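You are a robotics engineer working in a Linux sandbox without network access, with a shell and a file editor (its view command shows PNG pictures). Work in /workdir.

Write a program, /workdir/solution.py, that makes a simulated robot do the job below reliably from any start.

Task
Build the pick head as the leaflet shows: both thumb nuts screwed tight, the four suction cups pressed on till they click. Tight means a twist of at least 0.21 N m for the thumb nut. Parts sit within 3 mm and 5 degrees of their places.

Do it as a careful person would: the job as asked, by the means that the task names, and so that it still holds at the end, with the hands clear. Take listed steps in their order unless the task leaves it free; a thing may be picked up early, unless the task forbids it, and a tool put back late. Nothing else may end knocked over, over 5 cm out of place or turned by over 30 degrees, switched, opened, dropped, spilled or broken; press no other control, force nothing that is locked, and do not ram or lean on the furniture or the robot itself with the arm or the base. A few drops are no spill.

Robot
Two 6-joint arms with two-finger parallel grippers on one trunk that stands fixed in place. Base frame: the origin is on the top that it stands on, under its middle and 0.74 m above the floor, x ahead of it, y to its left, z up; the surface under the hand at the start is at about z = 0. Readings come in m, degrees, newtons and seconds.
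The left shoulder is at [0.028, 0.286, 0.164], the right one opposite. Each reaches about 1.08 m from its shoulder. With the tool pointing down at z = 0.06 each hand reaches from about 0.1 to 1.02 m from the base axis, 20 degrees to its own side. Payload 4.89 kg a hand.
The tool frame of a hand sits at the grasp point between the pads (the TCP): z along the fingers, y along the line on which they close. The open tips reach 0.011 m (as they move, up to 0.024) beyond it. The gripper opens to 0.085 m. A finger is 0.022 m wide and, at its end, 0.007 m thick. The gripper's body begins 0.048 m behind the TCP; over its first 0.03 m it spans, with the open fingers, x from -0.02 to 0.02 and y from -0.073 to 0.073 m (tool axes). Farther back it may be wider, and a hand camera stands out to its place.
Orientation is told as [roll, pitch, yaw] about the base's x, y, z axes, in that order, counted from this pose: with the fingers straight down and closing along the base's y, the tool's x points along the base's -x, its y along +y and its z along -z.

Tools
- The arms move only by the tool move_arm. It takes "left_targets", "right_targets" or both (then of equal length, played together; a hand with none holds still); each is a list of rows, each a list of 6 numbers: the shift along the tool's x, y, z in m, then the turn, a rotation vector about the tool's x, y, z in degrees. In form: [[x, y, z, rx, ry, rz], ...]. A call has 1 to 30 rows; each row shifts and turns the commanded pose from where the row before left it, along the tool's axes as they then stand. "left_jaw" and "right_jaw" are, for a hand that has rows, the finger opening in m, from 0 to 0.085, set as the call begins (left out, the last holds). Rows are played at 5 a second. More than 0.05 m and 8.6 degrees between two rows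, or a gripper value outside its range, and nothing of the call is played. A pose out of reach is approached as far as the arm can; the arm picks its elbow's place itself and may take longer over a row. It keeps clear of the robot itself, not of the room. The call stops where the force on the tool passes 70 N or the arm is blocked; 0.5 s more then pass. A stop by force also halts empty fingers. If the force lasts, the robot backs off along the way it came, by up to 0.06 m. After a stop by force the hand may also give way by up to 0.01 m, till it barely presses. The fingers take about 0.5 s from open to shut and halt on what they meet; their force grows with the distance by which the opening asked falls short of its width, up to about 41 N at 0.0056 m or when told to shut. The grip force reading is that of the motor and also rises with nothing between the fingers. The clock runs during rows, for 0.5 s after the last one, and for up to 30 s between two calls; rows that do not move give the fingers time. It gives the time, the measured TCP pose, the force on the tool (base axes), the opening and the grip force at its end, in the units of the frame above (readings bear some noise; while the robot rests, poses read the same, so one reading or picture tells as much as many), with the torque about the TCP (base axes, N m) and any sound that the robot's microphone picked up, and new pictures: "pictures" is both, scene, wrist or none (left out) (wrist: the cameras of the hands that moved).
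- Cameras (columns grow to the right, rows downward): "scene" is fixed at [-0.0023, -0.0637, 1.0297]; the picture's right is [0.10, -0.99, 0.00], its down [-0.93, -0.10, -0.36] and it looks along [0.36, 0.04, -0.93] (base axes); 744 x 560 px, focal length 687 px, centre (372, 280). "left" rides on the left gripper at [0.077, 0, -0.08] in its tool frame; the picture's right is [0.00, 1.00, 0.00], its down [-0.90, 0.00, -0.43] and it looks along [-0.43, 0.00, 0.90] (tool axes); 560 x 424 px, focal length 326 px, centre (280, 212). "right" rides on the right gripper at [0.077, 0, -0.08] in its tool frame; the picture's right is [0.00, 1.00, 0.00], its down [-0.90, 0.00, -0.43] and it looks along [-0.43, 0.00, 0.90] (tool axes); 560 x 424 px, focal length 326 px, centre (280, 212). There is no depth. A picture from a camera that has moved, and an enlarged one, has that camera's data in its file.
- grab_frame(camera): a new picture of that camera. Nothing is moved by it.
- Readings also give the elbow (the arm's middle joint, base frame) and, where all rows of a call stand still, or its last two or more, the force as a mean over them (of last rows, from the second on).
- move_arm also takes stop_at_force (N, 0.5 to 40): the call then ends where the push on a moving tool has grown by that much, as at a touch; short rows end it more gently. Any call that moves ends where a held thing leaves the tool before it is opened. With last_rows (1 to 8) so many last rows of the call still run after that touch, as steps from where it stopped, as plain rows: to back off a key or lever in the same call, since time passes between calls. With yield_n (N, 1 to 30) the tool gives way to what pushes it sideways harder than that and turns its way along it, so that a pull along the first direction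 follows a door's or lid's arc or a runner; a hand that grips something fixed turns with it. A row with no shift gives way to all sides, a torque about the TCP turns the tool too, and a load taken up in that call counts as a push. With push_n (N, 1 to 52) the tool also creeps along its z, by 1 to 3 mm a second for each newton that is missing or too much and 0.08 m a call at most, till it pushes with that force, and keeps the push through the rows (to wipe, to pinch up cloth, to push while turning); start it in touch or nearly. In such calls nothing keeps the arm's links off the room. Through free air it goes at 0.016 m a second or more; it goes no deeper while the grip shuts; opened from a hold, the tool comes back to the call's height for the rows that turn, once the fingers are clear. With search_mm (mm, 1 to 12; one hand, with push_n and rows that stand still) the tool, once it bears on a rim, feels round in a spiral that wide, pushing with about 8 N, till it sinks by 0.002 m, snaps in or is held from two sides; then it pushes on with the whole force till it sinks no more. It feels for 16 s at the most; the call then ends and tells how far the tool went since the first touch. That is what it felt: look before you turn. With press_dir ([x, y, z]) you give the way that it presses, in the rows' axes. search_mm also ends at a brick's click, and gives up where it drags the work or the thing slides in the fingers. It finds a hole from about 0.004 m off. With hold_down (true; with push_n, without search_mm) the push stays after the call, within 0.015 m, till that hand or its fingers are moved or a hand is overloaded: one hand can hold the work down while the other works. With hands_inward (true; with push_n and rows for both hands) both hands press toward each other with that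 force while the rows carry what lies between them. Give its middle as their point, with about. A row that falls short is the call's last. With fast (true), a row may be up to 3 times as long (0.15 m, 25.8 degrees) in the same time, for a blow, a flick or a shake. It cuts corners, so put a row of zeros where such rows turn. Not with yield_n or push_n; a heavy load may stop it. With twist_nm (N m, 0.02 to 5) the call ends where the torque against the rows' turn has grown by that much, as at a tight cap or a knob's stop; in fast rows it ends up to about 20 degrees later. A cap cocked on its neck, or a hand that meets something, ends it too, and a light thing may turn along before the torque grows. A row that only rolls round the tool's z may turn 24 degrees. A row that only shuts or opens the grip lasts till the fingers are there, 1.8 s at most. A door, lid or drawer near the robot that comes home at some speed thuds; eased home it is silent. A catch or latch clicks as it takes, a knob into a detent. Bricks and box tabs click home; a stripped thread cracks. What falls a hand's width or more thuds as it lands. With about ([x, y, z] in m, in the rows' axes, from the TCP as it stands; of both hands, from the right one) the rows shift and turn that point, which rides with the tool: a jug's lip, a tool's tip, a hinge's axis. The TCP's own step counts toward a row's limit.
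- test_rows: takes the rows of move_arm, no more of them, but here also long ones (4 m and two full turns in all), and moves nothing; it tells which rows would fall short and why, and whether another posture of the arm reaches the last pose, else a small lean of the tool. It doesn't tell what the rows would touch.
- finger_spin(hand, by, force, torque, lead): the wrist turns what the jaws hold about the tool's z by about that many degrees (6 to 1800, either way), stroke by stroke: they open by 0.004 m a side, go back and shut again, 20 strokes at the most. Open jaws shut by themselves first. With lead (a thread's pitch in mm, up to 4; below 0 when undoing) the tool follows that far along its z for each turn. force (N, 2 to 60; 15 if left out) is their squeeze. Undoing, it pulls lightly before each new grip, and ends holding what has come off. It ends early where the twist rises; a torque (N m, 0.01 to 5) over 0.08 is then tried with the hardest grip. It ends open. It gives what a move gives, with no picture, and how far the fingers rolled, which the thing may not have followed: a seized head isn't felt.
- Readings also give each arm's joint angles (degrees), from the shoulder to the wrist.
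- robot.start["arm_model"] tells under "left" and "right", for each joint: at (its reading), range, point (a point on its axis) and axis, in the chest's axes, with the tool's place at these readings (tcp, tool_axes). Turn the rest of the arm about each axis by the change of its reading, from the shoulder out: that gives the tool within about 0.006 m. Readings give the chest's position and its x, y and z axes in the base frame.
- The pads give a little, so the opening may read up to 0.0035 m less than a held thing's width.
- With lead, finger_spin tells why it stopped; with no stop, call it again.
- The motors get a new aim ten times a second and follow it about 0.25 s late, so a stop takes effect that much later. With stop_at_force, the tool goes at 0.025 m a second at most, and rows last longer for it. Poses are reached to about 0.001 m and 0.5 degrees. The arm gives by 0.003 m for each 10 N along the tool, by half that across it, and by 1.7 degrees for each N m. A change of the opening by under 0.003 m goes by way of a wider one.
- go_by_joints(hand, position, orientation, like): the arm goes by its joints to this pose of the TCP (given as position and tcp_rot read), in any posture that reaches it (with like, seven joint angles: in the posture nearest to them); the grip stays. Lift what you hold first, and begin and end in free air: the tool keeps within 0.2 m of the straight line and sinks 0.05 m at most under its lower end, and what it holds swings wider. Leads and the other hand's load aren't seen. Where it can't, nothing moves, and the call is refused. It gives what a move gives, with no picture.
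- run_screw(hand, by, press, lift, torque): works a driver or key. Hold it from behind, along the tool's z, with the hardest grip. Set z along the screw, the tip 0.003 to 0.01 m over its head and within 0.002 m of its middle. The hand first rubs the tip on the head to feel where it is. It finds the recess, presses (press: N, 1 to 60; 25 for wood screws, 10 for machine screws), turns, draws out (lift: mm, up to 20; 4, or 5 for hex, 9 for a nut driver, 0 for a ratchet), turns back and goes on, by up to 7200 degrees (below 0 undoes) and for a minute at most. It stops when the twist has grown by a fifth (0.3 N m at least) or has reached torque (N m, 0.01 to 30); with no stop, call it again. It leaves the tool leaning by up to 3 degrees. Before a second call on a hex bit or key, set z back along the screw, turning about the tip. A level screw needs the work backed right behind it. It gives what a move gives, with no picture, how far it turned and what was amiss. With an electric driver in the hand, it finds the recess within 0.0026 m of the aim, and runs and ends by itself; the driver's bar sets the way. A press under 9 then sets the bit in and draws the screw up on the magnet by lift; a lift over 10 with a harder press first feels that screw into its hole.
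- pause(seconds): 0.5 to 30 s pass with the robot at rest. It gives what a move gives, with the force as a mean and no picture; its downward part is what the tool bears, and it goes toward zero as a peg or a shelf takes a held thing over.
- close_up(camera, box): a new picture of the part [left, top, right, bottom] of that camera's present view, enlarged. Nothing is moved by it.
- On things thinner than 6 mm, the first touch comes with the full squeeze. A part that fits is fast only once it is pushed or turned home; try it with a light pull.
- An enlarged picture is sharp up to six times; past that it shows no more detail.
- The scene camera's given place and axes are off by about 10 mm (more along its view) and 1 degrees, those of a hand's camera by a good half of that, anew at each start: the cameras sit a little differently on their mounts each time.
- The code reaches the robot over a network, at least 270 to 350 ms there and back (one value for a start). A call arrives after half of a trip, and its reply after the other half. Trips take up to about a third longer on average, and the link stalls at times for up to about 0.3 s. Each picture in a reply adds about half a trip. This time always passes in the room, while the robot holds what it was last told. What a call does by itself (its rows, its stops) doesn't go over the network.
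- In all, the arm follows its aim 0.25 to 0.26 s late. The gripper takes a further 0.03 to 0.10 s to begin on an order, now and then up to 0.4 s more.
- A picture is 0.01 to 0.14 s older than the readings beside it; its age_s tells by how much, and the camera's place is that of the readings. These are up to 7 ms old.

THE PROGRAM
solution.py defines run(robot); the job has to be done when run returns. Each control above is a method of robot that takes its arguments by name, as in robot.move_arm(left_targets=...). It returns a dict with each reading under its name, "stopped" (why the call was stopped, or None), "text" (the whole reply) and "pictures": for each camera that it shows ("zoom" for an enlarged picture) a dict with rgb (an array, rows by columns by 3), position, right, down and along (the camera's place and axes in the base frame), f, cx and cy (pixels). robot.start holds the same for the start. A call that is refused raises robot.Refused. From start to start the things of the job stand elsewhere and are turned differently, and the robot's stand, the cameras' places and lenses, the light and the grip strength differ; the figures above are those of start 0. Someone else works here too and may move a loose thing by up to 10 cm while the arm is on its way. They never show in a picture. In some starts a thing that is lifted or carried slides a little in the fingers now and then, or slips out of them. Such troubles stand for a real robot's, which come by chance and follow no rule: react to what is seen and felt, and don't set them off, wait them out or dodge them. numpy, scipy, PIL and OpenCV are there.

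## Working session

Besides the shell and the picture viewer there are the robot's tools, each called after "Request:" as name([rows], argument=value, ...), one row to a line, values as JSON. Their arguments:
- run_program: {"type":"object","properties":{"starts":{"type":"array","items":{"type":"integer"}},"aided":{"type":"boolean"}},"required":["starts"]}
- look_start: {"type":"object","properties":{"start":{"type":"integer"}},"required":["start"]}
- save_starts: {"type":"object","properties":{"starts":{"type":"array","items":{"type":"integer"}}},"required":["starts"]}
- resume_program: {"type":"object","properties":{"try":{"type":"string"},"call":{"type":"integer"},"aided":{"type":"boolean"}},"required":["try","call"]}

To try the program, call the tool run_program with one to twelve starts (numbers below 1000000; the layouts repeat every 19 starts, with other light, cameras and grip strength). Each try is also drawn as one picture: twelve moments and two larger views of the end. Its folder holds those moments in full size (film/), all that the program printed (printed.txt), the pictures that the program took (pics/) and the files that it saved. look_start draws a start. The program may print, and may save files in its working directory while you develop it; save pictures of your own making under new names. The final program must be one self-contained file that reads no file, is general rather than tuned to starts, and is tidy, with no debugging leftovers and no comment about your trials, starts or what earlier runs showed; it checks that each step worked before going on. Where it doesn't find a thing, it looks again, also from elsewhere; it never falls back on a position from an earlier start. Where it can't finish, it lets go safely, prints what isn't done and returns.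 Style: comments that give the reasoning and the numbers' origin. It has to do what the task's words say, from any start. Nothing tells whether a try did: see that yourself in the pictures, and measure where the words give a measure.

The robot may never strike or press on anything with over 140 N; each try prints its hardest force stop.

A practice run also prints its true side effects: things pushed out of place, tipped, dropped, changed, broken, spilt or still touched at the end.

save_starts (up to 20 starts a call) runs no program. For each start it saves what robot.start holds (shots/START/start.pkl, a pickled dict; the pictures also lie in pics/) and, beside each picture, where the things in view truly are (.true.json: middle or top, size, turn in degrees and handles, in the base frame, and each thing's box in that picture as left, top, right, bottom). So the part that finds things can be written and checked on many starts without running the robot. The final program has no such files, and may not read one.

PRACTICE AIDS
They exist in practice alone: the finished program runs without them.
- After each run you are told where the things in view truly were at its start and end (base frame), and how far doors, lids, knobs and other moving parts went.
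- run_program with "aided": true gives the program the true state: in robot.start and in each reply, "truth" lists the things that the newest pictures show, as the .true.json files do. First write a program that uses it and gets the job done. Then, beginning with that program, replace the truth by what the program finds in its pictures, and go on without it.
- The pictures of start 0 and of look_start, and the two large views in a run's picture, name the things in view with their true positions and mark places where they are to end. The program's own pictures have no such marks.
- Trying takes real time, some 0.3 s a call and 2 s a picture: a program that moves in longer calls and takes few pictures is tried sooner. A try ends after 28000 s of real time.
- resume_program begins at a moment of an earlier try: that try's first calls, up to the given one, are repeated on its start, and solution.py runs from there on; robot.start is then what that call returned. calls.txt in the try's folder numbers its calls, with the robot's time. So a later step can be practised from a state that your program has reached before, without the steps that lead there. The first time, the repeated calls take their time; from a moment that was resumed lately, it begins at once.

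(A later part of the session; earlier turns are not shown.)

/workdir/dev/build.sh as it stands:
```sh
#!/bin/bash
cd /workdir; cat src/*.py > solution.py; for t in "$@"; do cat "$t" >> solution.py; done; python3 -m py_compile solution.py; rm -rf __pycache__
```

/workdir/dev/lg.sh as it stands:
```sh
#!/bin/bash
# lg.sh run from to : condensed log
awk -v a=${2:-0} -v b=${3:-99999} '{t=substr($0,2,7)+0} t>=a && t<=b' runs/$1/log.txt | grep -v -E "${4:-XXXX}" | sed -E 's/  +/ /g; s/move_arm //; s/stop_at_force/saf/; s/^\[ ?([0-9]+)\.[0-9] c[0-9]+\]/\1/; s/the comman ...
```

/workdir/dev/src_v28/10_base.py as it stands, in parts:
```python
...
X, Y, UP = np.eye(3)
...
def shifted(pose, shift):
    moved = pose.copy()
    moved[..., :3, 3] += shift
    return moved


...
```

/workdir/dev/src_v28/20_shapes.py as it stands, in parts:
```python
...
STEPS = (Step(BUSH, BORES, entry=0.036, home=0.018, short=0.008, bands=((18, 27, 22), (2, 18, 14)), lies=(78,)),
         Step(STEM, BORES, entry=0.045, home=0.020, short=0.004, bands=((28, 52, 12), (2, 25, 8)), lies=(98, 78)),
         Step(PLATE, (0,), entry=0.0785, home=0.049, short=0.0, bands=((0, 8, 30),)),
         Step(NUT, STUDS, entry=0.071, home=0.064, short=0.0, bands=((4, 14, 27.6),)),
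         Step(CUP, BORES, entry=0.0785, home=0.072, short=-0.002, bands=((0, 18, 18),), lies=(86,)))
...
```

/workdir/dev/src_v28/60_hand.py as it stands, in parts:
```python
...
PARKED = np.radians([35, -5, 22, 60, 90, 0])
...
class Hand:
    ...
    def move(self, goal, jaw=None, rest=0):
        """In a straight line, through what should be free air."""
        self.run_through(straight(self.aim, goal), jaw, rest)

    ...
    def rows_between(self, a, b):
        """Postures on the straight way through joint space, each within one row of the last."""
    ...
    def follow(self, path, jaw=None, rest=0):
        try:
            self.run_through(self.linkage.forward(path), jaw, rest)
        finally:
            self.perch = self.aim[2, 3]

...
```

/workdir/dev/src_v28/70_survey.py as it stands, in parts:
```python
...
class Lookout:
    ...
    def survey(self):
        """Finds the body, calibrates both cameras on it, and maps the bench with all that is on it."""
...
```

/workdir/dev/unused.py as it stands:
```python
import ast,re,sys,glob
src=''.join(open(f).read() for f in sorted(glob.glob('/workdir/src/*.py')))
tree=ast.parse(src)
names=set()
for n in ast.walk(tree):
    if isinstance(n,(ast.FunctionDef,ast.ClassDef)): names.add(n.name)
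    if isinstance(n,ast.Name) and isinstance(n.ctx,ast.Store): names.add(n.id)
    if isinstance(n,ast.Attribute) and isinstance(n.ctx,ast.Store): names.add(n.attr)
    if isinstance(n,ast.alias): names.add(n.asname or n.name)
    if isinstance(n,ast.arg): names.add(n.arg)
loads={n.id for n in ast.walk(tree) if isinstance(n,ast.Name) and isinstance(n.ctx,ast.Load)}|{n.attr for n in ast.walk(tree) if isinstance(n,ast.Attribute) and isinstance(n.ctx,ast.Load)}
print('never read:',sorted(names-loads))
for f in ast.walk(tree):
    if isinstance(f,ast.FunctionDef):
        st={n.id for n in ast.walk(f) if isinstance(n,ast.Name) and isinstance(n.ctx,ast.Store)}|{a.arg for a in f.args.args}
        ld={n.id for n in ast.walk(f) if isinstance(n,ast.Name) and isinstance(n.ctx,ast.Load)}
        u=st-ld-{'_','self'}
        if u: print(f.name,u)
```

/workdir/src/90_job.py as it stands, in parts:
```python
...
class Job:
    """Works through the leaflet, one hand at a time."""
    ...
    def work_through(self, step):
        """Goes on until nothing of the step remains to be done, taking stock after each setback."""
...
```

```bash
cd /workdir; cat src/60_hand.py; cat src/70_survey.py
```

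```text
# -------------------------------------------------------------------- moving

# Raised high, with the shoulder swung back so that the other hand can reach in under it.
PARKED = np.radians([35, -5, 22, 60, 90, 0])
SELF_GAP = 0.035  # the arm's controller balks at some postures with less room than this
ROW_SHIFT, ROW_TURN = 0.045, math.radians(7.8)  # a little under the limits for one row
STILL = 2  # rows of rest before a picture, which may be 0.14 s old
TOUCH = 6  # newtons: ten times the force reading's noise


def straight(start, goal, stride=ROW_SHIFT):
    """The poses, one to a row, on the straight way to the goal."""
    step = difference(goal, start)
    count = math.ceil(max(np.linalg.norm(step[:3]) / stride, np.linalg.norm(step[3:]) / ROW_TURN, 1))
    return [nudged(start, step * (i + 1) / count) for i in range(count)]


def crowding(own_gap):
    """The cost of a posture with so little room to the robot itself: 15 at 30 mm, 60 at 20 mm."""
    return 60 * (np.maximum(SELF_GAP + 0.005 - own_gap, 0) / 0.02) ** 2


def travel_time(a, b):
    """Seconds between two postures. The joints near the shoulder carry the hand farther, so need more rows."""
    return (abs(a - b) * [3, 2.5, 2, 1.5, 1.5, 1.5]).max(-1)


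class Hand:
    """One arm with its gripper and camera. While it works, the other one is parked."""

    def __init__(self, name, robot, readings, bench):
        self.name, self.robot, self.readings, self.bench = name, robot, readings, bench
        self.linkage = Linkage(name, robot.start)
        self.parked_spheres = self.linkage.all_spheres(PARKED, WIDE_OPEN)
        self.other = None
        self.mount, self.bench_tint = CAMERA, 0.0
        self.aim, self.aim_age = self.pose, 1
        self.perch = self.aim[2, 3]  # the height at which its last free travel ended
        self.load, self.width = None, 0.0  # the held part, posed in the tool frame, and its width between the pads
        self.clicked = False
        self.mishaps = []  # postures from which something went wrong, each with the cost of trying it again

    def reading(self, name):
        return self.readings[f"{self.name}_{name}"]

    @property
    def pose(self):
        return frame(tool_axes(*self.reading("tcp_rot")), self.reading("position"))

    @property
    def joints(self):
        return np.radians(np.delete(self.reading("joint angles"), 2))

    @property
    def opening(self):
        return self.reading("opening")

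    @property
    def is_parked(self):
        return abs(self.joints - PARKED).max() < 0.05

    @property
    def held(self):
        return Thing(self.load.shape, self.pose @ self.load.pose)

    @property
    def overhead(self):
        """The way out after coming down to something."""
        return shifted(self.aim, max(self.perch - self.aim[2, 3], 0) * UP)

    @property
    def has_grip(self):
        """Whether the opening suits the part's width; the pads give by up to 3.5 mm."""
        return -0.0045 < self.opening - self.width < 0.002

    def spheres(self):
        spheres = self.linkage.all_spheres(self.joints, round(self.opening, 3))
        return np.vstack([spheres, carry_spheres(self.held.pose, self.load.shape.spheres)]) if self.load else spheres

    def heed(self, reply, aim=None):
        """Takes in a reply, and raises a setback if the held part is gone.

        Rows count from the commanded pose, which can't be read. As each move ends up to 1 mm
        off it at random, it is estimated by a running mean.
        """
        self.readings.update(reply)
        self.clicked |= bool(re.search("heard:.*(snap|click)", reply["text"]))
        self.aim_age = 0 if aim is None else self.aim_age + 1
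        if aim is None:
            self.aim = self.pose
        else:
            self.aim = nudged(aim, difference(self.pose, aim) / min(self.aim_age, 3))
        if self.load and not self.has_grip:
            raise Setback(f"the {self.load.shape.name} has left the fingers")
        return reply

    def play(self, poses, jaw=None, rest=0, **options):
        """Runs through the poses and stays for some rows; the reply's "stopped" tells if it didn't."""
        steps = [np.linalg.inv(before) @ after for before, after in itertools.pairwise([self.aim, *poses])]
        rows = [np.r_[step[:3, 3], np.degrees(rotvec(step[:3, :3]))].tolist() for step in steps] + [[0] * 6] * rest
        if jaw is not None:
            options[f"{self.name}_jaw"] = float(jaw)
        for i in range(0, len(rows), 30):  # the most that one call takes
            reply = self.robot.move_arm(**{f"{self.name}_targets": rows[i:i + 30]}, **options)
            if "out of reach" in reply["text"]:
                self.heed(reply)
                self.mishaps.append((self.joints, 40))
                self.ease()
                raise OutOfReach(f"the {self.name} arm fell short")
            if reply["stopped"] or "push_n" in options:
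                return self.heed(reply)
        return self.heed(reply, poses[-1] if len(poses) else self.aim)

    def ease(self):
        """After a balk, steps 3 mm aside, the way that leaves the most room to the robot itself."""
        steps = [turn(UP, yaw) @ X * 0.003 for yaw in range(0, 360, 45)]
        q, _ = self.linkage.inverse(np.array([shifted(self.aim, step) for step in steps]))
        step = steps[self.gaps(q, self.opening)[0].argmax()] @ self.aim[:3, :3]
        self.heed(self.robot.move_arm(**{f"{self.name}_targets": [[*step.tolist(), 0, 0, 0]]}))

    def move(self, goal, jaw=None, rest=0):
        """In a straight line, through what should be free air."""
        self.run_through(straight(self.aim, goal), jaw, rest)

    def run_through(self, poses, jaw=None, rest=0):
        if stopped := self.play(poses, jaw, rest)["stopped"]:
            raise Setback(f"the {self.name} arm stopped: {stopped}")

    def feel(self, goal, force=TOUCH):
        """Creeps toward the goal; tells whether it touched something on the way."""
        return bool(self.play(straight(self.aim, goal, 0.004), stop_at_force=force)["stopped"])

    def press(self, force, **options):
        """Presses straight down, however the tool leans."""
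        self.play([], rest=3, push_n=force, press_dir=(-self.aim[2, :3]).tolist(), **options)

    def set_jaw(self, jaw):
        self.play([], jaw, rest=1)

    def let_go(self, jaw=None):
        """Opens only a little, so as not to touch the neighbours, and rises clear."""
        self.load = None
        self.set_jaw(jaw or min(self.opening + 0.008, WIDE_OPEN))
        self.move(self.overhead)

    def gaps(self, q, jaw, gripper=True):
        """For a stack of postures: the room to the robot itself, and to all else (with or without the gripper)."""
        root, fore, wrist = self.linkage.spheres(q)
        tool = hand_spheres(round(jaw, 3))
        if self.load is not None:
            tool = np.vstack([tool, carry_spheres(self.load.pose, self.load.shape.spheres)])
        tool = carry_spheres(self.linkage.forward(q), tool)
        to_other = sphere_gap(np.concatenate([root, fore, wrist, tool], -2), self.other.parked_spheres)
        to_bench = self.bench.gap(np.concatenate([fore, wrist, *[tool] * gripper], -2))
        return np.minimum(self.linkage.own_gap(q, round(jaw, 3)), to_other), to_bench

    def rows_between(self, a, b):
        """Postures on the straight way through joint space, each within one row of the last."""
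        count = 1
        while True:
            q = np.linspace(a, b, count + 1)
            poses = self.linkage.forward(q)
            shift = np.linalg.norm(np.diff(poses[:, :3, 3], axis=0), axis=1).max()
            twist = Rotation.from_matrix(poses[1:, :3, :3] @ np.swapaxes(poses[:-1, :3, :3], 1, 2)).magnitude().max()
            excess = max(shift / ROW_SHIFT, twist / ROW_TURN, abs(q[1] - q[0]).max() / 0.3)
            if excess <= 1:
                return q[1:]
            count = math.ceil(count * excess)

    def ways(self, ends):
        """Yields postures to go by between two. Low ways come first: what slips out falls less far."""
        poses = self.linkage.forward(ends)
        in_front = frame(FINGERS_DOWN, (0.36, -0.15 * self.linkage.side, 0))  # where the hand can roll freely
        for detour, height in itertools.product((False, True), (0, 0.1, 0.14, 0.2, 0.27, 0.34, 0.42)):
            stops = np.array([poses[0], *[in_front] * 2 * detour, poses[1]])
            stops[:, 2, 3] = np.maximum(stops[:, 2, 3], height)
            q, able = self.linkage.inverse(stops, spare=0)
            q[:, 5] = ends[:, 5].repeat(1 + detour)
            yield q[able]
        # Out of a tight corner, no plain way may lead; then clear postures round both ends are tried at random.
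        q = np.clip(ends + np.random.default_rng(0).normal(0, 0.3, (400, 2, 6)), *0.97 * self.linkage.limits.T)
        own_gap, gap = self.gaps(q, WIDE_OPEN)
        clear = (own_gap > SELF_GAP) & (gap > 0.02) & self.linkage.inverse(self.linkage.forward(q))[1]
        yield from itertools.islice(zip(q[clear[:, 0], 0], q[clear[:, 1], 1]), 60)

    def route(self, goal, jaw):
        """A clear way to the goal posture, failing that a narrow one, or None."""
        ends, narrow = np.array([self.joints, goal]), []
        own_room, end_room = self.gaps(ends, jaw)
        own_room = min(SELF_GAP, own_room.min() - 0.003)
        for way in self.ways(ends):
            corners = itertools.pairwise([ends[0], *way, goal])
            path = np.vstack([self.rows_between(a, b) for a, b in corners if abs(a - b).max() > 1e-4] or [goal])
            own_gap, gap = self.gaps(path, jaw)
            # 15 mm of room are wanted, but near an end that has less, only a steady gain on the way aside.
            away = self.linkage.forward(path)[:, None, :2, 3] - self.linkage.forward(ends)[:, :2, 3]
            enough = (end_room - 0.002 + 0.1 * np.linalg.norm(away, axis=-1)).min(1)
            lack = max(own_room - own_gap.min(), 0.015 - gap.min(where=gap < enough, initial=1))
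            if lack <= 0:
                return path
            if lack < 0.01:
                narrow.append((lack, path))
        return min(narrow, key=first)[1] if narrow else None

    def follow(self, path, jaw=None, rest=0):
        try:
            self.run_through(self.linkage.forward(path), jaw, rest)
        finally:
            self.perch = self.aim[2, 3]

    def travel(self, goal, jaw=None, rest=0):
        """Goes to the pose by a way that is clear of everything known."""
        self.other.park()
        q, able = self.linkage.inverse(goal, spare=0.01)
        path = self.route(q, max(self.opening, jaw or 0)) if able else None
        if path is None:
            self.mishaps.append((q, 25))
            raise OutOfReach(f"there is no clear way for the {self.name} arm")
        self.follow(path, jaw, rest)

    def park(self):
        if not self.is_parked:
            path = self.route(PARKED, self.opening)
            if path is None:
                raise OutOfReach(f"there is no clear way to park the {self.name} arm")
            self.follow(path)

    def effort(self, q):
        """Roughly the seconds that it takes to get to each posture, parking the other arm included."""
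        return travel_time(q, self.joints) + 5 * (not self.other.is_parked)

    def wariness(self, q):
        """An added cost for postures within about 0.4 radians of one from which something went wrong."""
        total = 0
        for bad, cost in self.mishaps:
            apart, roll = abs(q - bad)[..., :5].max(-1), (q - bad)[..., 5]  # the roll matters least
            total += cost * np.exp(-(apart / 0.4) ** 2) * (1 - np.sin(roll) ** 2 / 2)
        return total

    def picture(self, picture):
        """The view for a camera's picture, smoothed against grain; its pixel indices count from their middles."""
        return View(self, self.pose, cv2.GaussianBlur(picture["rgb"], (0, 0), 0.7), picture["f"],
                    np.array([picture["cx"], picture["cy"]]) - 0.5,
                    np.vstack([self.spheres(), self.other.spheres(), MAST]))

    def look(self):
        reply = self.robot.grab_frame(camera=self.name)
        view = self.picture(reply["pictures"][self.name])
        # The bench's blue fills most of a view; its tint differs from camera to camera.
        blues = blueness(view.rgb)[view.clear]
        blues = blues[(blues > 0.15) & (blues < 0.75)]
        if len(blues) > 0.25 * view.clear.size:
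            self.bench_tint = float(np.median(blues))
        return view

    def zoom(self, view, point, radius):
        """An enlargement of the present view round a point. Past six times it would gain nothing."""
        size = np.array(view.rgb.shape[1::-1])
        half = size / 2 * np.clip(2 * radius / view.grain(point) / size[1], 1 / 6, 1)
        middle = np.clip(view.project(point), half, size - half)
        box_ = np.rint(np.r_[middle - half, middle + half]).astype(int).tolist()
        return self.picture(self.robot.close_up(camera=self.name, box=box_)["pictures"]["zoom"])

    def measure_load(self, view):
        """Corrects how the held part sits in the fingers, where it may have slid.

        One camera judges distance poorly, so a bolder guess has to fit clearly better: the part has
        kept its place, or slid the way its weight pulls, or shifted and turned anyhow between the pads.
        """
        held, tool, shape = self.held, self.pose, self.load.shape
        zoom = [replace(self.zoom(view, held.middle, shape.radius + 0.012), robot=np.empty((0, 4)))]
        half, tip = self.width / 2 + 0.0063, tip_reach(self.width)  # the pads sink in by 0.7 mm
        fingers = [Thing(FINGER, tool @ frame(place=(0, y, tip))) for y in (-half, half)]
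        level = unit(np.cross(tool[:3, 1], UP))
        axes = np.c_[level, tool[:3, 1], np.cross(level, tool[:3, 1])]
        tilted = [posed(shape, held.middle, turn(axes[:, 1], tilt) @ held.pose[:3, :3])
                  for tilt in span(24, math.degrees(min(0.07, 0.0025 / shape.radius)))]
        finder = Finder(shape, zoom, held.middle, shape.radius + 0.012, fingers)
        # It counts as kept if it is within the millimetre that a grip may be off, however little of it shows.
        kept = likeness(fit(held, zoom, spread(0.0007, 0.5), fingers, FINE), zoom, fingers, fewest=20), held
        slid = finder.among([held], shifts((0, 0, 0.012), axes), spread((0.00015, 0.0003, 0.003), 0.3, axes))
        turned = finder.among(tilted, shifts((0.01, 0, 0.012), axes),
                              spread((0.002, 0.0003, 0.003), (0.3, 4, 0.3), axes))
        bolder = [(like - doubt, seen) for (like, seen), doubt in ((slid, 0.08), (turned, 0.16)) if like > FAINT]
        self.load.pose = np.linalg.inv(tool) @ max([kept, *bolder], key=first)[1].pose


def look_at(hands, target, distance, slant=25, unlike=()):
    """Takes a view of the target from about that distance and slant, with one of the hands.

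    It picks the handiest place with a free line of sight, turned away from the views in `unlike`.
< truncated lines 292-373 >
...eturn chosen[:count]


def times_at(place, places):
    """How often the place is among these, give or take a part's size."""
    return sum(math.dist(place, other) < 0.02 for other in places)


class Lookout:
    """Finds things with the hand cameras and keeps the bench's record true."""

    def __init__(self, hands, bench):
        self.hands, self.bench = hands, bench
        self.doubted = []  # places that needed a closer look
        self.vacant = []  # places where that showed nothing

    def survey(self):
        """Finds the body, calibrates both cameras on it, and maps the bench with all that is on it."""
        bench, matches = self.bench, []
        bench.body = self.find_body()
        self.calibrate(FAR, matches)
        views = [match.view for match in matches]
        bench.ground.carve(views, bench.things())
        views += self.sweep(self.area(), views)
        self.calibrate(NEAR, matches)
        for shape in (RACK, BOARD):
            tray = find_flat(shape, views, self.area())
            if confirm(tray, best_views(views, tray.middle, 5), bench.things()):
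                bench.fixtures.append(tray)
        self.spot_plate(views, self.area())
        bench.fixtures += [Thing(REST, shifted(plate.pose, -REST.height * UP))
                           for plate in bench.loose if plate.pose[2, 3] > REST.height / 2]
        bench.ground.carve(views, bench.things())
        self.spot_parts(views, self.area())

    def area(self):
        """Where the job's things may be: in front of the robot, on both sides of the body."""
        y = self.bench.body.middle[1]
        return 0.0, 0.6, y - 0.47, y + 0.47

    def sight_body(self, view, x, y, reach):
        """The body as this one view shows it, which may come from an uncalibrated camera; or None."""
        body = find_flat(BODY, [view], (x - reach, x + reach, y - reach, y + reach))
        body = fit(body, [view], spread(0.01, (1, 1, 5)))
        if body.pose[1, 0] < 0:
            body.pose = body.pose @ frame(turn(UP, 180))
        return body if likeness(body, [view]) > SURE else None

    def find_body(self):
        """Looks down on one stretch of the bench after the other, from the middle outward."""
        for x, y in itertools.product((0.3, 0.4, 0.2), (-0.1, -0.35, 0.15, 0.4)):
            with contextlib.suppress(Setback):
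                if seen := self.sight_body(look_at(self.hands, np.array([x, y, 0]), FAR, slant=0), x, y, 0.35):
                    heading = unit(seen.pose[:3, 0] * [1, 1, 0])
                    return Thing(BODY, frame(np.c_[heading, np.cross(UP, heading), UP], seen.middle * [1, 1, 0]))
        raise GiveUp("the body is nowhere to be seen")

    def calibrate(self, distance, matches):
        """Learns where each camera sits on its hand from two more views of the body; adds to the matches.

        Turning the hand tells a shifted camera from a shifted body; near and far views together
        tell a shifted camera from a turned one.
        """
        body = self.bench.body
        for hand in sorted(self.hands, key=lambda hand: hand.is_parked):
            wanted, tried = len(matches) + 2, []
            for _ in range(5):
                with contextlib.suppress(Setback):
                    tried.append(view := look_at([hand], body.middle, distance, unlike=tried))
                    if seen := self.sight_body(view, *body.middle[:2], 0.15):
                        matches.append(Match(view, seen, view.marks(seen, [seen]), 2))
                if len(matches) == wanted:
                    break
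            else:
                raise GiveUp(f"the {hand.name} camera can't be calibrated")
        for _ in range(2):
            solve(body, matches, body.pose, STANDING, self.hands)
            matches[:] = [Match(match.view, body, match.view.marks(body, [body]), 2) for match in matches]

    def sweep(self, area, views=(), slant=0):
        """Yields new views until each spot in the area has been seen twice, or can't be seen.

        A view counts where its pixels are under 1.5 mm, which puts five across the slimmest part.
        """
        x, y = np.meshgrid(np.arange(*area[:2], 0.02), np.arange(*area[2:], 0.02))
        spots, views = np.dstack([x, y, 0 * x]), list(views)
        wanted = np.full(x.shape, 2.0)
        for foot, radius in [(hand.linkage.base, 0.1) for hand in self.hands] + [((0, 0), 0.08)]:
            wanted[np.hypot(x - foot[0], y - foot[1]) < radius] = 0
        for view in views:
            wanted -= view.shows(spots) & (view.grain(spots) < 1.5 * MM)
        while (ndimage.uniform_filter(wanted.clip(0, 1), 3) > 0.6).any():
            at = min(self.hands, key=lambda hand: hand.is_parked).pose[:3, 3]
            urge = (ndimage.gaussian_filter(wanted.clip(0), 4, mode="constant") * (wanted > 0)
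                    / (0.2 + np.hypot(x - at[0], y - at[1]) ** 2))
            target = spots[np.unravel_index(urge.argmax(), x.shape)]
            wanted -= np.linalg.norm(spots - target, axis=-1) < 0.05
            tried = [view for view in views if math.dist(view.eye[:2], target[:2]) < 0.08]
            with contextlib.suppress(Setback):
                views.append(look_at(self.hands, target, FAR, slant, tried))
                wanted -= views[-1].shows(spots) & (views[-1].grain(spots) < 1.5 * MM)
                self.bench.ground.carve(views[-1:], self.bench.things())
                yield views[-1]

    def spot_plate(self, views, area):
        """Finds the plate if it is missing: on its rest, on the bench, or, if it fell, askew on something."""
        bench, options = self.bench, []
        if not bench.missing([PLATE]):
            return
        for floor in (REST.height, 0, RACK.deck, STEP_OF[PLATE].home, STEP_OF[CUP].home):  # the last: on the stems
            plate = find_flat(PLATE, views, area, floor)
            near = best_views(views, plate.middle, 5)
            options.append(likeliest([fit(plate, near, tie, bench.things()) for tie in (STANDING, spread(0.01, 5))],
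                                     near, bench.things()))
            if options[-1][0] > 0.8:
                break
        like, plate = max(options, key=first)
        if like > SURE:
            bench.record(plate)

    def spot_parts(self, views, area):
        """Finds the missing small parts: first those that stand upright, then the odd ones from close by."""
        bench, doubts = self.bench, []

        def wanted(place, shapes):
            explained = any(part.distance(place) < 0.008 for part in bench.loose)
            return [] if explained else bench.missing(shapes)

        for shapes in filter(bench.missing, KINDS):
            for vote, place in hunches(views, shapes, bench.things(), area)[:20]:
                if not wanted(place, shapes):
                    continue
                near = best_views(views, place, 4)
                like, part = max((Finder(shape, near, place, 0.07, bench.things()).upright(bench.floors(shape, place))
                                  for shape in bench.missing(shapes)), key=first)
                # On the body only a close look counts, as an empty bore looks much like a part from afar.
                likely = [part] if like > SURE and not bench.is_on_body(part) else []
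                # Upright brass shows well; on its edge, a nut half resembles an upright one.
                if likely and (like > 0.7 or part.shape not in KINDS[0]) and not times_at(part.middle, self.doubted):
                    bench.record(part)
                else:
                    doubts.append((vote + like - 0.3 * times_at(place, self.vacant), place, shapes, likely))
        doubts.sort(key=first, reverse=True)
        for shapes in KINDS:  # up to seven of each, as the rack's four holes look like stems from afar
            for _, place, _, likely in [doubt for doubt in doubts if doubt[2] is shapes][:7]:
                if wanted(place, shapes):
                    with contextlib.suppress(Setback):
                        self.examine(place, bench.missing(shapes), likely)
        bench.ground.carve(views, bench.things())

    def examine(self, place, shapes, likely=()):
        """Looks closely for one of these parts there, from two sides; if one half shows, from two more."""
        views, zooms = [], []
        self.doubted.append(place)
        for enough in (SURE, SURE - 0.05):  # four views agree by chance less well than two
            for _ in range(2):
                views.append(look_at(self.hands, place, NEAR, slant=30, unlike=views))
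                zooms.append(views[-1].hand.zoom(views[-1], place, max(0.06, shapes[0].radius)))
            like, part = self.identify(zooms, place, shapes, likely)
            if like > enough:
                self.doubted[-1] = part.middle
                self.bench.record(part)
                break
            if like < FAINT:
                self.vacant.append(place)
                break
            place = (place + part.middle) / 2
        self.bench.ground.carve(views, self.bench.things())

    def identify(self, zooms, place, shapes, likely):
        """What lies at the place, as (likeness, part). The less likely an attitude, the better it has to fit."""
        known, options = self.bench.things(), []
        finders = [Finder(shape, zooms, place, 0.07, known) for shape in shapes if shape in SMALL]
        for part in likely:
            options.append((*likeliest([fit(part, zooms, spread(0.002, 2), known)], zooms, known), SURE - FAINT))
        for finder in finders:
            like, seen = finder.at_rest(self.bench.floors(finder.shape, place), 0.028)
            options += [(like, seen, 0), (*likeliest([settle_askew(seen, zooms, known, 6)], zooms, known), -0.1)]
        # Unless that fits beyond doubt, it may lean on a thing near by, anywhere up to that thing's top.
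        props = [thing.corners()[..., 2].max() for thing in known if thing.distance(place) < 0.02]
        if max(options, key=first)[0] < (0.7 if props else SURE):
            floors = [z for z in np.arange(0, max(props, default=0) + MM, 0.012) if -0.06 < z - place[2] < 0.015]
            options += [(*finder.askew(floors or [0]), -0.05) for finder in finders]
        like, seen, credit = max(options, key=lambda option: option[0] + option[2])
        return like + max(credit, 0), seen

    def recheck(self, part, view):
        """Corrects the poses of a part and its neighbours from close by; forgets the part if it isn't there."""
        bench, others = self.bench, self.bench.things(but=part)
        if len(view.marks(part, others)) < FEW_MARKS:  # it is hidden from here, so the fingers will have to tell
            return True
        zoom = [view.hand.zoom(view, part.middle, part.shape.radius + 0.012)]
        examined = times_at(part.middle, self.doubted) > 0  # else it has only been seen from afar
        there = confirm(part, zoom, others) and (examined or likeness(part, zoom, others) > SURE)
        if part.shape in SMALL:  # from afar, some look much the same however they rest
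            finder = Finder(part.shape, zoom, part.middle, part.shape.radius + 0.012, others)
            like, seen = finder.at_rest([part.corners()[..., 2].min()], 0.008)
            if like > max(SURE, likeness(part, zoom, others) + 0.1):
                part.pose, there = seen.pose, True
        for other in bench.loose:
            if other is not part and other.distance(part.middle) < 0.05:
                confirm(other, [view], bench.things(but=other))
        if not there:
            bench.loose.remove(part)
            self.doubted.append(part.middle)
        return there

    def review(self, place):
        """After a setback: looks round that place, forgets the parts that are gone and finds missing ones."""
        bench, views = self.bench, []
        place = np.r_[place[:2], 0.02]
        # Twice the 0.1 m by which someone may move a thing, as a dropped one also bounces and rolls.
        area = (place[0] - 0.2, place[0] + 0.2, place[1] - 0.2, place[1] + 0.2)
        for _ in range(3):
            with contextlib.suppress(OutOfReach):
                views.append(look_at(self.hands, place, 0.3, unlike=views))
        if bench.body.distance(place) < 0.1 and not self.track_body(views):
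            self.refind_body()
        bench.loose = [part for part in bench.loose
                       if part.distance(place) > 0.05 or confirm(part, views, bench.things(but=part))]
        if views:
            self.spot_plate(views, area)
            self.spot_parts(views, area)

    def search_all(self, slant):
        """Looks the whole bench over again for the missing parts."""
        views = list(self.sweep(self.area(), slant=slant))
        self.spot_plate(views, self.area())
        self.spot_parts(views, self.area())

    def track_body(self, views, others=()):
        """The body isn't fastened, so its pose is refreshed whenever it is in sight. Returns its likeness, or 0."""
        bench = self.bench
        # Seen end-on, the body's own edges say little about its place lengthwise, but those of its parts do.
        rims = [ring(10.8, 45, part.pose[0, 3] / MM) for part in bench.fitted if part.shape is BUSH]
        plate = [carry(part.pose, PLATE.marks) for part in bench.fitted if part.shape is PLATE]
        body, others = Thing(copy.copy(BODY), bench.body.pose), [*bench.things(), *others]
        body.shape.marks = np.vstack([BODY.marks, *rims, *plate])
        if not confirm(body, views, others):
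            return 0.0
        bench.body.pose = body.pose
        return likeness(body, views, others)

    def refind_body(self):
        """Looks for the body where it was and round there; keeps which of its ends is which."""
        body, views = self.bench.body, []
        hands = [hand for hand in self.hands if hand.load] or self.hands
        was, (x, y, _) = body.pose, body.middle
        top, floor = (BODY, 0) if self.bench.free_seats(STEP_OF[PLATE]) else (PLATE, STEP_OF[PLATE].home)
        # A held plate covers the middle of each view, so some are aimed beside the body.
        for distance, ahead in ((0.3, 0), (NEAR, 0), (0.33, 0.1), (0.33, -0.1), (0.33, 0)):
            with contextlib.suppress(OutOfReach):
                views.append(look_at(hands, body.middle + ahead * X, distance, unlike=views))
            if len(views) > 1:  # one view leaves its place lengthwise in doubt
                found = find_flat(top, views, (x - 0.25, x + 0.25, y - 0.25, y + 0.25), floor).pose
                options = []
                for pose in (was, found @ frame(turn(UP, 180 * (found[:3, 0] @ was[:3, 0] < 0)), -floor * UP)):
                    body.pose = pose
                    options.append((self.track_body(views), body.pose))
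                like, body.pose = max(options, key=first)
                if like > SURE:
                    return
                body.pose = was
        raise Setback("the body isn't to be seen")
```

```bash
cd /workdir; cat dev/tail_log.py | head -80; cat > dev/tail_resume.py <<'EOF'


def _build(self):
    for hand in self.hands:
        if hand.aim[2, 3] < 0.45:
            hand.move(shifted(hand.aim, (0.42 - hand.aim[2, 3]) * UP))
    for hand in self.hands:
        with contextlib.suppress(Setback):
            if not hand.is_parked:
                hand.follow(hand.rows_between(hand.joints, PARKED))
    self.lookout.survey()
    for step in STEPS[:1]:
        self.work_through(step)
Job.build = _build
EOF
dev/build.sh dev/tail_resume.py dev/tail_log.py; ls runs/034_start4542
```

```text
# ---- dev only
import pickle as _pk, time as _tm, traceback as _tb, builtins as _bi
_log = open('log.txt', 'w', buffering=1); _ev = open('events.pkl', 'wb'); _S = {'n': 0, 'job': None, 'calls': 0}
def _t(): return _S['job'].hands[0].readings['time_s'] if _S['job'] else 0
def L(*a): _bi.print(f"[{_t():6.1f} c{_S['calls']}]", *a, file=_log)
def print(*a): L(*a); _bi.print(f"[{_t():.0f}]", *a)
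def _pp(t): return f"{t.shape.name.split()[-1]} {(t.middle*1000).round(1)} t{angle(t.axis,UP):.1f}"
def _ev_save(tag, views, thing, others, start=None):
    _S['n'] += 1
    _pk.dump(dict(n=_S['n'], tag=tag, t=_t(), views=[(v.hand.name, v.hand.mount, v.hand.bench_tint, v.tool, cv2.imencode('.png', v.rgb)[1], v.focal, v.centre, v.robot.astype(np.float32)) for v in views],
                  thing=(thing.shape.name, thing.pose), start=start, others=[(o.shape.name, o.pose) for o in others]), _ev); _ev.flush()
    return _S['n']
def _who(k=3): return '/'.join(f.name for f in _tb.extract_stack(limit=k + 1)[:-2] if f.name != 'g')
_confirm = confirm
def confirm(thing, views, others):
    p = thing.pose; ok = _confirm(thing, views, others); d = difference(thing.pose, p); tag = _who()
    sv = Thing(BODY, thing.pose) if thing.shape.name == 'body' else thing
    L(f"  #{_ev_save(tag, views, sv, others, p)} {tag} {_pp(thing)} d{(d[:2]*1000).round(1)} {np.degrees(d[5]):.1f} L{likeness(thing, views, others):.2f}", '' if ok else 'NO')
    return ok
_recheck = Lookout.recheck
def _rck(self, part, view):
    a = part.axis; ok = _recheck(self, part, view)
    if angle(a, part.axis) > 8: L(f"  recheck changed {_pp(part)}")
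    return ok
Lookout.recheck = _rck
_measure = Hand.measure_load
def _ms(self, view):
    p = self.held; _S['zooms'] = []; _measure(self, view); r = self.held; z = [replace(_S['zooms'][-1], robot=np.empty((0, 4)))]
    half, tip = self.width / 2 + 0.0063, tip_reach(self.width); fg = [Thing(FINGER, self.pose @ frame(place=(0, y, tip))) for y in (-half, half)]
    L(f"  #{_ev_save('load', z, r, [], p.pose)} load {_pp(r)} d{((r.middle - p.middle)*1000).round(1)} {angle(r.axis, p.axis):.1f} L{likeness(r, z, fg):.2f}")
Hand.measure_load = _ms
_zoom = Hand.zoom
def _zm(self, *a): v = _zoom(self, *a); _S['zooms'] = [v]; return v
Hand.zoom = _zm
_sight = Job.sight_on_body
def _sg(self, part):
    r = _sight(self, part); k = self.bench.things(); s = r or part
    L(f"  #{_ev_save('seat', _S['zooms'], s, k, part.pose)} seat {_pp(s)} L{likeness(s, _S['zooms'], k):.2f}", '' if r else 'NO'); return r
Job.sight_on_body = _sg
_identify = Lookout.identify
def _idf(self, zooms, place, shapes, likely):
    like, r = _identify(self, zooms, place, shapes, likely)
    L(f"  #{_ev_save('search', zooms, r, self.bench.things(), place)} search {_pp(r)} L{like:.2f}"); return like, r
Lookout.identify = _idf
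_upright = Finder.upright
def _upr(self, floors):
    like, r = _upright(self, floors)
    if like > .45: L(f"  spot {_pp(r)} L{like:.2f}")
    return like, r
Finder.upright = _upr
np.set_printoptions(suppress=True)
def _wrap(cls, name):
    f = getattr(cls, name)
    def g(self, *a, **k):
        def s(x):
            if isinstance(x, Thing): return _pp(x)
            if isinstance(x, Stance): return f"{x.hand.name} {(x.pose[:3,3]*1000).round()} lean{angle(-x.pose[:3,2],UP):.0f} jaw{x.jaw*1000:.0f} f{x.flaw:.0f}" + (f" w{x.grip.width*1000:.0f} gf{x.grip.flaw:.0f}" if x.grip else "")
            if isinstance(x, np.ndarray) and x.shape == (3,): return str((x*1000).round())
            return ''
        L(name, *filter(None, map(s, a))); return f(self, *a, **k)
    setattr(cls, name, g)
for _n in ('pick', 'insert', 'set_down', 'tighten', 'recover', 'finish'): _wrap(Job, _n)
for _n in ('examine', 'review', 'search_all', 'survey', 'spot_parts', 'refind_body'): _wrap(Lookout, _n)
_record = Bench.record
def _rec(self, part):
    T = [t for t in _S.get('truth', ()) if t['name'] == part.shape.name]
    if T and (angle(part.axis, UP) > 3 or _t() > 200):
        t = min(T, key=lambda t: math.dist(t['centre'], part.middle)); L(f"  record {_pp(part)} err {((part.middle - t['centre']) * 1000).round(1)} true tilt {t['tilt']}")
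    _record(self, part)
Bench.record = _rec
_recover = Job.recover
def _rcv(self):
    B = self.bench; _pk.dump(dict(h=B.ground.height.astype('f'), things=[[(t.shape.name, t.pose) for t in ts] for ts in ([B.body], B.fixtures, B.loose, B.fitted)], readings={k: v for k, v in self.hands[0].readings.items() if k not in ('pictures', 'truth')}), open(f'state{int(_t())}.pkl', 'wb'))
    _recover(self)
Job.recover = _rcv
class _R:
    def __init__(s, r): s.r = r; s.Refused = r.Refused; s.start = r.start
    def __getattr__(s, k):
calls.txt
events.pkl
film
film.png
log.txt
pics
printed.txt
solution.py
state155.pkl
state249.pkl
state272.pkl
state296.pkl
state320.pkl
```

Request:
resume_program(try="034_start4542", call=79)

```text
start 4542: the program ran to its end; ended at 461 s after 135 calls; force stops 0; side effects: none; picture: runs/036_start4542/film.png
truly, at the start (base frame, m): guide bush middle [0.444, 0.158, 0.014], turned -66.0 degrees; nozzle stem middle [0.153, 0.097, 0.029], turned -98.0 degrees; guide bush middle [0.194, 0.041, 0.014], turned 53.0 degrees; nozzle stem middle [0.207, 0.167, 0.029], turned -49.0 degrees; guide bush middle [0.432, 0.247, 0.014], turned -104.0 degrees; guide bush middle [0.415, 0.344, 0.014], turned 32.0 degrees; nozzle stem middle [0.373, 0.112, 0.029], turned -22.0 degrees; keeper plate middle [0.426, -0.023, 0.018], turned -86.0 degrees; suction cup middle [0.357, 0.031, 0.009], turned -35.0 degrees; suction cup middle [0.483, -0.232, 0.009], turned -79.0 degrees; suction cup middle [0.343, -0.149, 0.009], turned -14.0 degrees; suction cup middle [0.126, -0.206, 0.019], turned 134.0 degrees; thumb nut middle [0.191, -0.296, 0.017], turned 14.0 degrees; thumb nut middle [0.524, -0.222, 0.007], turned -97.0 degrees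; leaflet middle [0.583, 0.045, 0.133], turned -92.0 degrees; red plug-in card middle [0.39, 0.478, 0.028], turned 0.0 degrees
truly, at the end (base frame, m): guide bush middle [0.28, -0.049, 0.032], turned 68.0 degrees; nozzle stem middle [0.153, 0.097, 0.029], turned -98.0 degrees; guide bush middle [0.28, 0.023, 0.032], turned 69.0 degrees; nozzle stem middle [0.207, 0.167, 0.029], turned -49.0 degrees; guide bush middle [0.28, -0.013, 0.032], turned -144.0 degrees; nozzle stem middle [0.195, 0.376, 0.029], turned -82.0 degrees; guide bush middle [0.28, 0.059, 0.032], turned -55.0 degrees; nozzle stem middle [0.373, 0.112, 0.029], turned -22.0 degrees; keeper plate middle [0.426, -0.023, 0.018], turned -86.0 degrees; suction cup middle [0.357, 0.031, 0.009], turned -35.0 degrees; suction cup middle [0.483, -0.232, 0.009], turned -79.0 degrees; suction cup middle [0.343, -0.149, 0.009], turned -14.0 degrees; suction cup middle [0.126, -0.206, 0.019], turned 134.0 degrees; thumb nut middle [0.191, -0.296, 0.017], turned 14.0 degrees; thumb nut middle [0.524, -0.222, 0.007], turned -97.0 degrees
[461] not done: 4 x nozzle stem to fit, 1 x keeper plate to fit, 2 x thumb nut to fit, 4 x suction cup to fit
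[461] fitted 4 real 225 cpu 13 calls 135
```

```bash
cd /workdir; W=190 dev/lg.sh 036_start4542 300 461 '^\[.*\] [lr] \{|spot ' | head -70
```

```text
302 #1 survey rack [295. 249.7 16. ] t0.0 d[ 0. -0.3] 0.1 L0.99 
302 #2 survey board [ 191.6 -265.2 8. ] t0.0 d[-0.9 -0.2] -0.8 L0.81 
302 spot_parts
302 examine [279. 24. 40.]
313 #3 search bush [280. 23.2 31.4] t0.0 L0.93
313 examine [357. 198. 18.]
321 #4 search bush [355.8 203.3 9.4] t78.0 L0.79
321 examine [195. 375. 52.]
332 #5 search stem [195.3 376.5 29.3] t0.0 L0.65
332 pick bush [414.8 343.9 13.5] t0.0 right [415. 344. 37.] lean0 jaw34 f0 w22 gf0
348 #6 _rck/recheck bush [414.8 343.9 13.4] t0.0 d[0.1 0.1] -0.0 L0.92 
350 r {'saf': 6} at [414.2 345.5 37.2] [-0.1, 0.0, -9.8] op34.0 g0.2 F[0.6, 0.5, -0.5] T0.02
354 r {'right_jaw': 0.0} at [414.2 345.5 37.2] [-0.1, 0.0, -9.8] op21.4 g22.9 F[0.3, -0.5, 0.5] T-0.01
357 insert
360 #7 load bush [277. 60.2 103.8] t0.1 d[0. 0. 0.] 0.0 L0.72
360 #8 approach/track_body body [279.9 4.8 35.5] t0.0 d[-0.2 -0.2] -0.0 L0.97 
363 r {'saf': 6} at [280.1 59.9 64.2] [0.3, 0.2, -89.9] op21.4 g22.7 F[-0.7, 2.7, 1.0] T-0.04
369 #9 sight_on_body/track_body body [280. 4.7 35.5] t0.0 d[ 0.1 -0.1] -0.1 L0.90 
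369 #10 seat bush [280.3 58.5 31.5] t0.3 L0.95 
369 pick bush [431.8 246.9 13.4] t0.0 right [432. 247. 37.] lean0 jaw34 f0 w22 gf0
373 #11 _rck/recheck bush [432.1 247. 13.4] t0.0 d[0.3 0.1] -0.0 L0.92 
375 r {'saf': 6} at [430.2 248.6 37.7] [0.0, -0.2, -82.7] op33.7 g0.1 F[0.1, -0.4, 0.3] T0.01
379 r {'right_jaw': 0.0} at [430.2 248.6 37.9] [0.0, -0.2, -82.7] op21.9 g22.8 F[0.5, -0.5, 0.6] T-0.03
382 insert
384 #12 load bush [279. -13.4 103.8] t0.1 d[-0. -0. 0.] 0.0 L0.75
384 #13 approach/track_body body [279.8 4.6 35.5] t0.0 d[-0.2 -0. ] 0.0 L0.95 
387 r {'saf': 6} at [281.8 -11.2 73. ] [-0.3, -0.1, -119.8] op21.9 g22.8 F[-0.1, -0.1, -0.6] T-0.02 stopped in row 3 (right hand): the force on the tool changed by as much as was asked; 
389 r {'saf': 12} at [280.9 -11.5 63.7] [0.3, -0.2, -119.8] op21.9 g22.6 F[-1.9, 1.3, 0.4] T-0.01
394 #14 sight_on_body/track_body body [279.8 4.7 35.5] t0.0 d[0. 0.1] -0.0 L0.92 
394 #15 seat bush [280.1 -13.4 31.7] t0.3 L0.93 
394 pick bush [355.8 203.3 9.4] t78.0 right [361. 203. 27.] lean6 jaw36 f53 w32 gf39
401 #16 _rck/recheck bush [355.9 203.4 9.4] t78.0 d[0.1 0.1] -0.1 L0.67 
404 r {'saf': 6} at [361.1 201.3 26.9] [-0.2, -6.1, 9.4] op36.1 g0.1 F[0.6, -0.7, -0.8] T0.02
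408 r {'right_jaw': 0.0} at [361.1 201.2 27.1] [-0.2, -6.1, 9.4] op31.3 g22.9 F[0.5, -0.4, 0.3] T0.01
411 insert
411 set_down
414 #17 load bush [200.6 77.6 75.7] t78.0 d[0. 0. 0.] 0.0 L0.67
414 r {'saf': 6} at [206.8 79.2 28.2] [-0.3, -6.1, -1.0] op31.3 g22.5 F[-0.1, -0.2, -0.1] T0.01
422 examine [202. 80. 11.]
428 #18 search bush [201.9 81.4 9.4] t77.0 L0.84
428 pick bush [201.9 81.4 9.4] t77.0 right [210. 67. 30.] lean17 jaw34 f18 w22 gf4
432 #19 _rck/recheck bush [201.7 81.5 9.4] t77.0 d[-0.1 0.1] 0.0 L0.76 
432 #20 _rck/recheck stem [152.7 96.9 29.3] t0.0 d[0.2 0.3] -0.0 L0.88 
434 r {'saf': 6} at [210. 68.6 29.8] [0.1, 17.0, -58.8] op34.4 g0.1 F[-0.7, 0.5, -0.6] T0.0
439 r {'right_jaw': 0.0} at [210. 68.5 29.9] [0.1, 17.0, -58.8] op22.1 g22.8 F[0.3, 0.1, -0.4] T0.03
441 insert
445 #21 load bush [278. -49.2 103.8] t0.1 d[0. 0. 0.] 0.0 L0.65
445 #22 approach/track_body body [279.7 4.8 35.5] t0.0 d[-0.1 0.2] 0.2 L0.85 
448 r {'saf': 6} at [271.4 -35.3 60.8] [0.2, -60.0, -59.7] op22.1 g22.8 F[2.5, 3.4, 0.5] T0.08
454 #23 sight_on_body/track_body body [279.8 5. 35.5] t0.0 d[0. 0.2] 0.0 L0.85 
454 #24 seat bush [279.8 -49.3 31.6] t0.4 L0.84 
454 finish
460 not done: 4 x nozzle stem to fit, 1 x keeper plate to fit, 2 x thumb nut to fit, 4 x suction cup to fit
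460 fitted 4 real 225 cpu 13 calls 135
```

```bash
cd /workdir; rm -rf dev/src_v29; cp -r src dev/src_v29; awk 'length>120' src/*.py; dev/build.sh; (cd dev; timeout 100 python3 unused.py); tail -12 solution.py; grep -n -i -E "trial|run 0|start [0-9]|debug|TODO|open\(|pickle" solution.py; wc -l solution.py
```

```text
never read: ['_', '_eye', 'run']
edges {'_eye'}
        counts = [(f"{step.shape.name} to fit", len(self.bench.free_seats(step))) for step in STEPS]
        return [f"{count} x {what}" for what, count in (*counts, ("nut to tighten", len(self.slack_nuts()))) if count]


def run(robot):
    job = Job(robot)
    for stage in (job.build, job.finish):
        try:
            stage()
        except Exception as why:  # whatever has stopped the work, the hands still have to be cleared
            print(f"stopped: {why!r}")
    print("not done: " + ", ".join(job.undone()) if job.undone() else "the pick head is built")
1736:    todo = np.flatnonzero(np.isfinite(lean))
1740:            if len(todo):
1741:                spheres = carry_spheres(poses[todo], grip_spheres(width, jaw_for(width, margin)))
1742:                todo = todo[bench.gap(spheres + [0, 0, height + margin, margin], but) > CLEAR]
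1743:        flaw[todo], jaw[todo] = margin_flaw, jaw_for(width, margin)
1751:    todo = np.flatnonzero(np.isfinite(flaw))
1752:    if len(todo):
1753:        own_gap, hover_gap = hand.gaps(q[1, todo], WIDE_OPEN)
1754:        low_gap, arm_gap = hand.gaps(q[0, todo], jaw_for(width, 0.004), gripper=False)
1756:        flaw[todo] += np.where((own_gap > 0.005) & (hover_gap > 0) & (arm_gap > 0.008), crowding(own_gap), np.inf)
2175 solution.py
```

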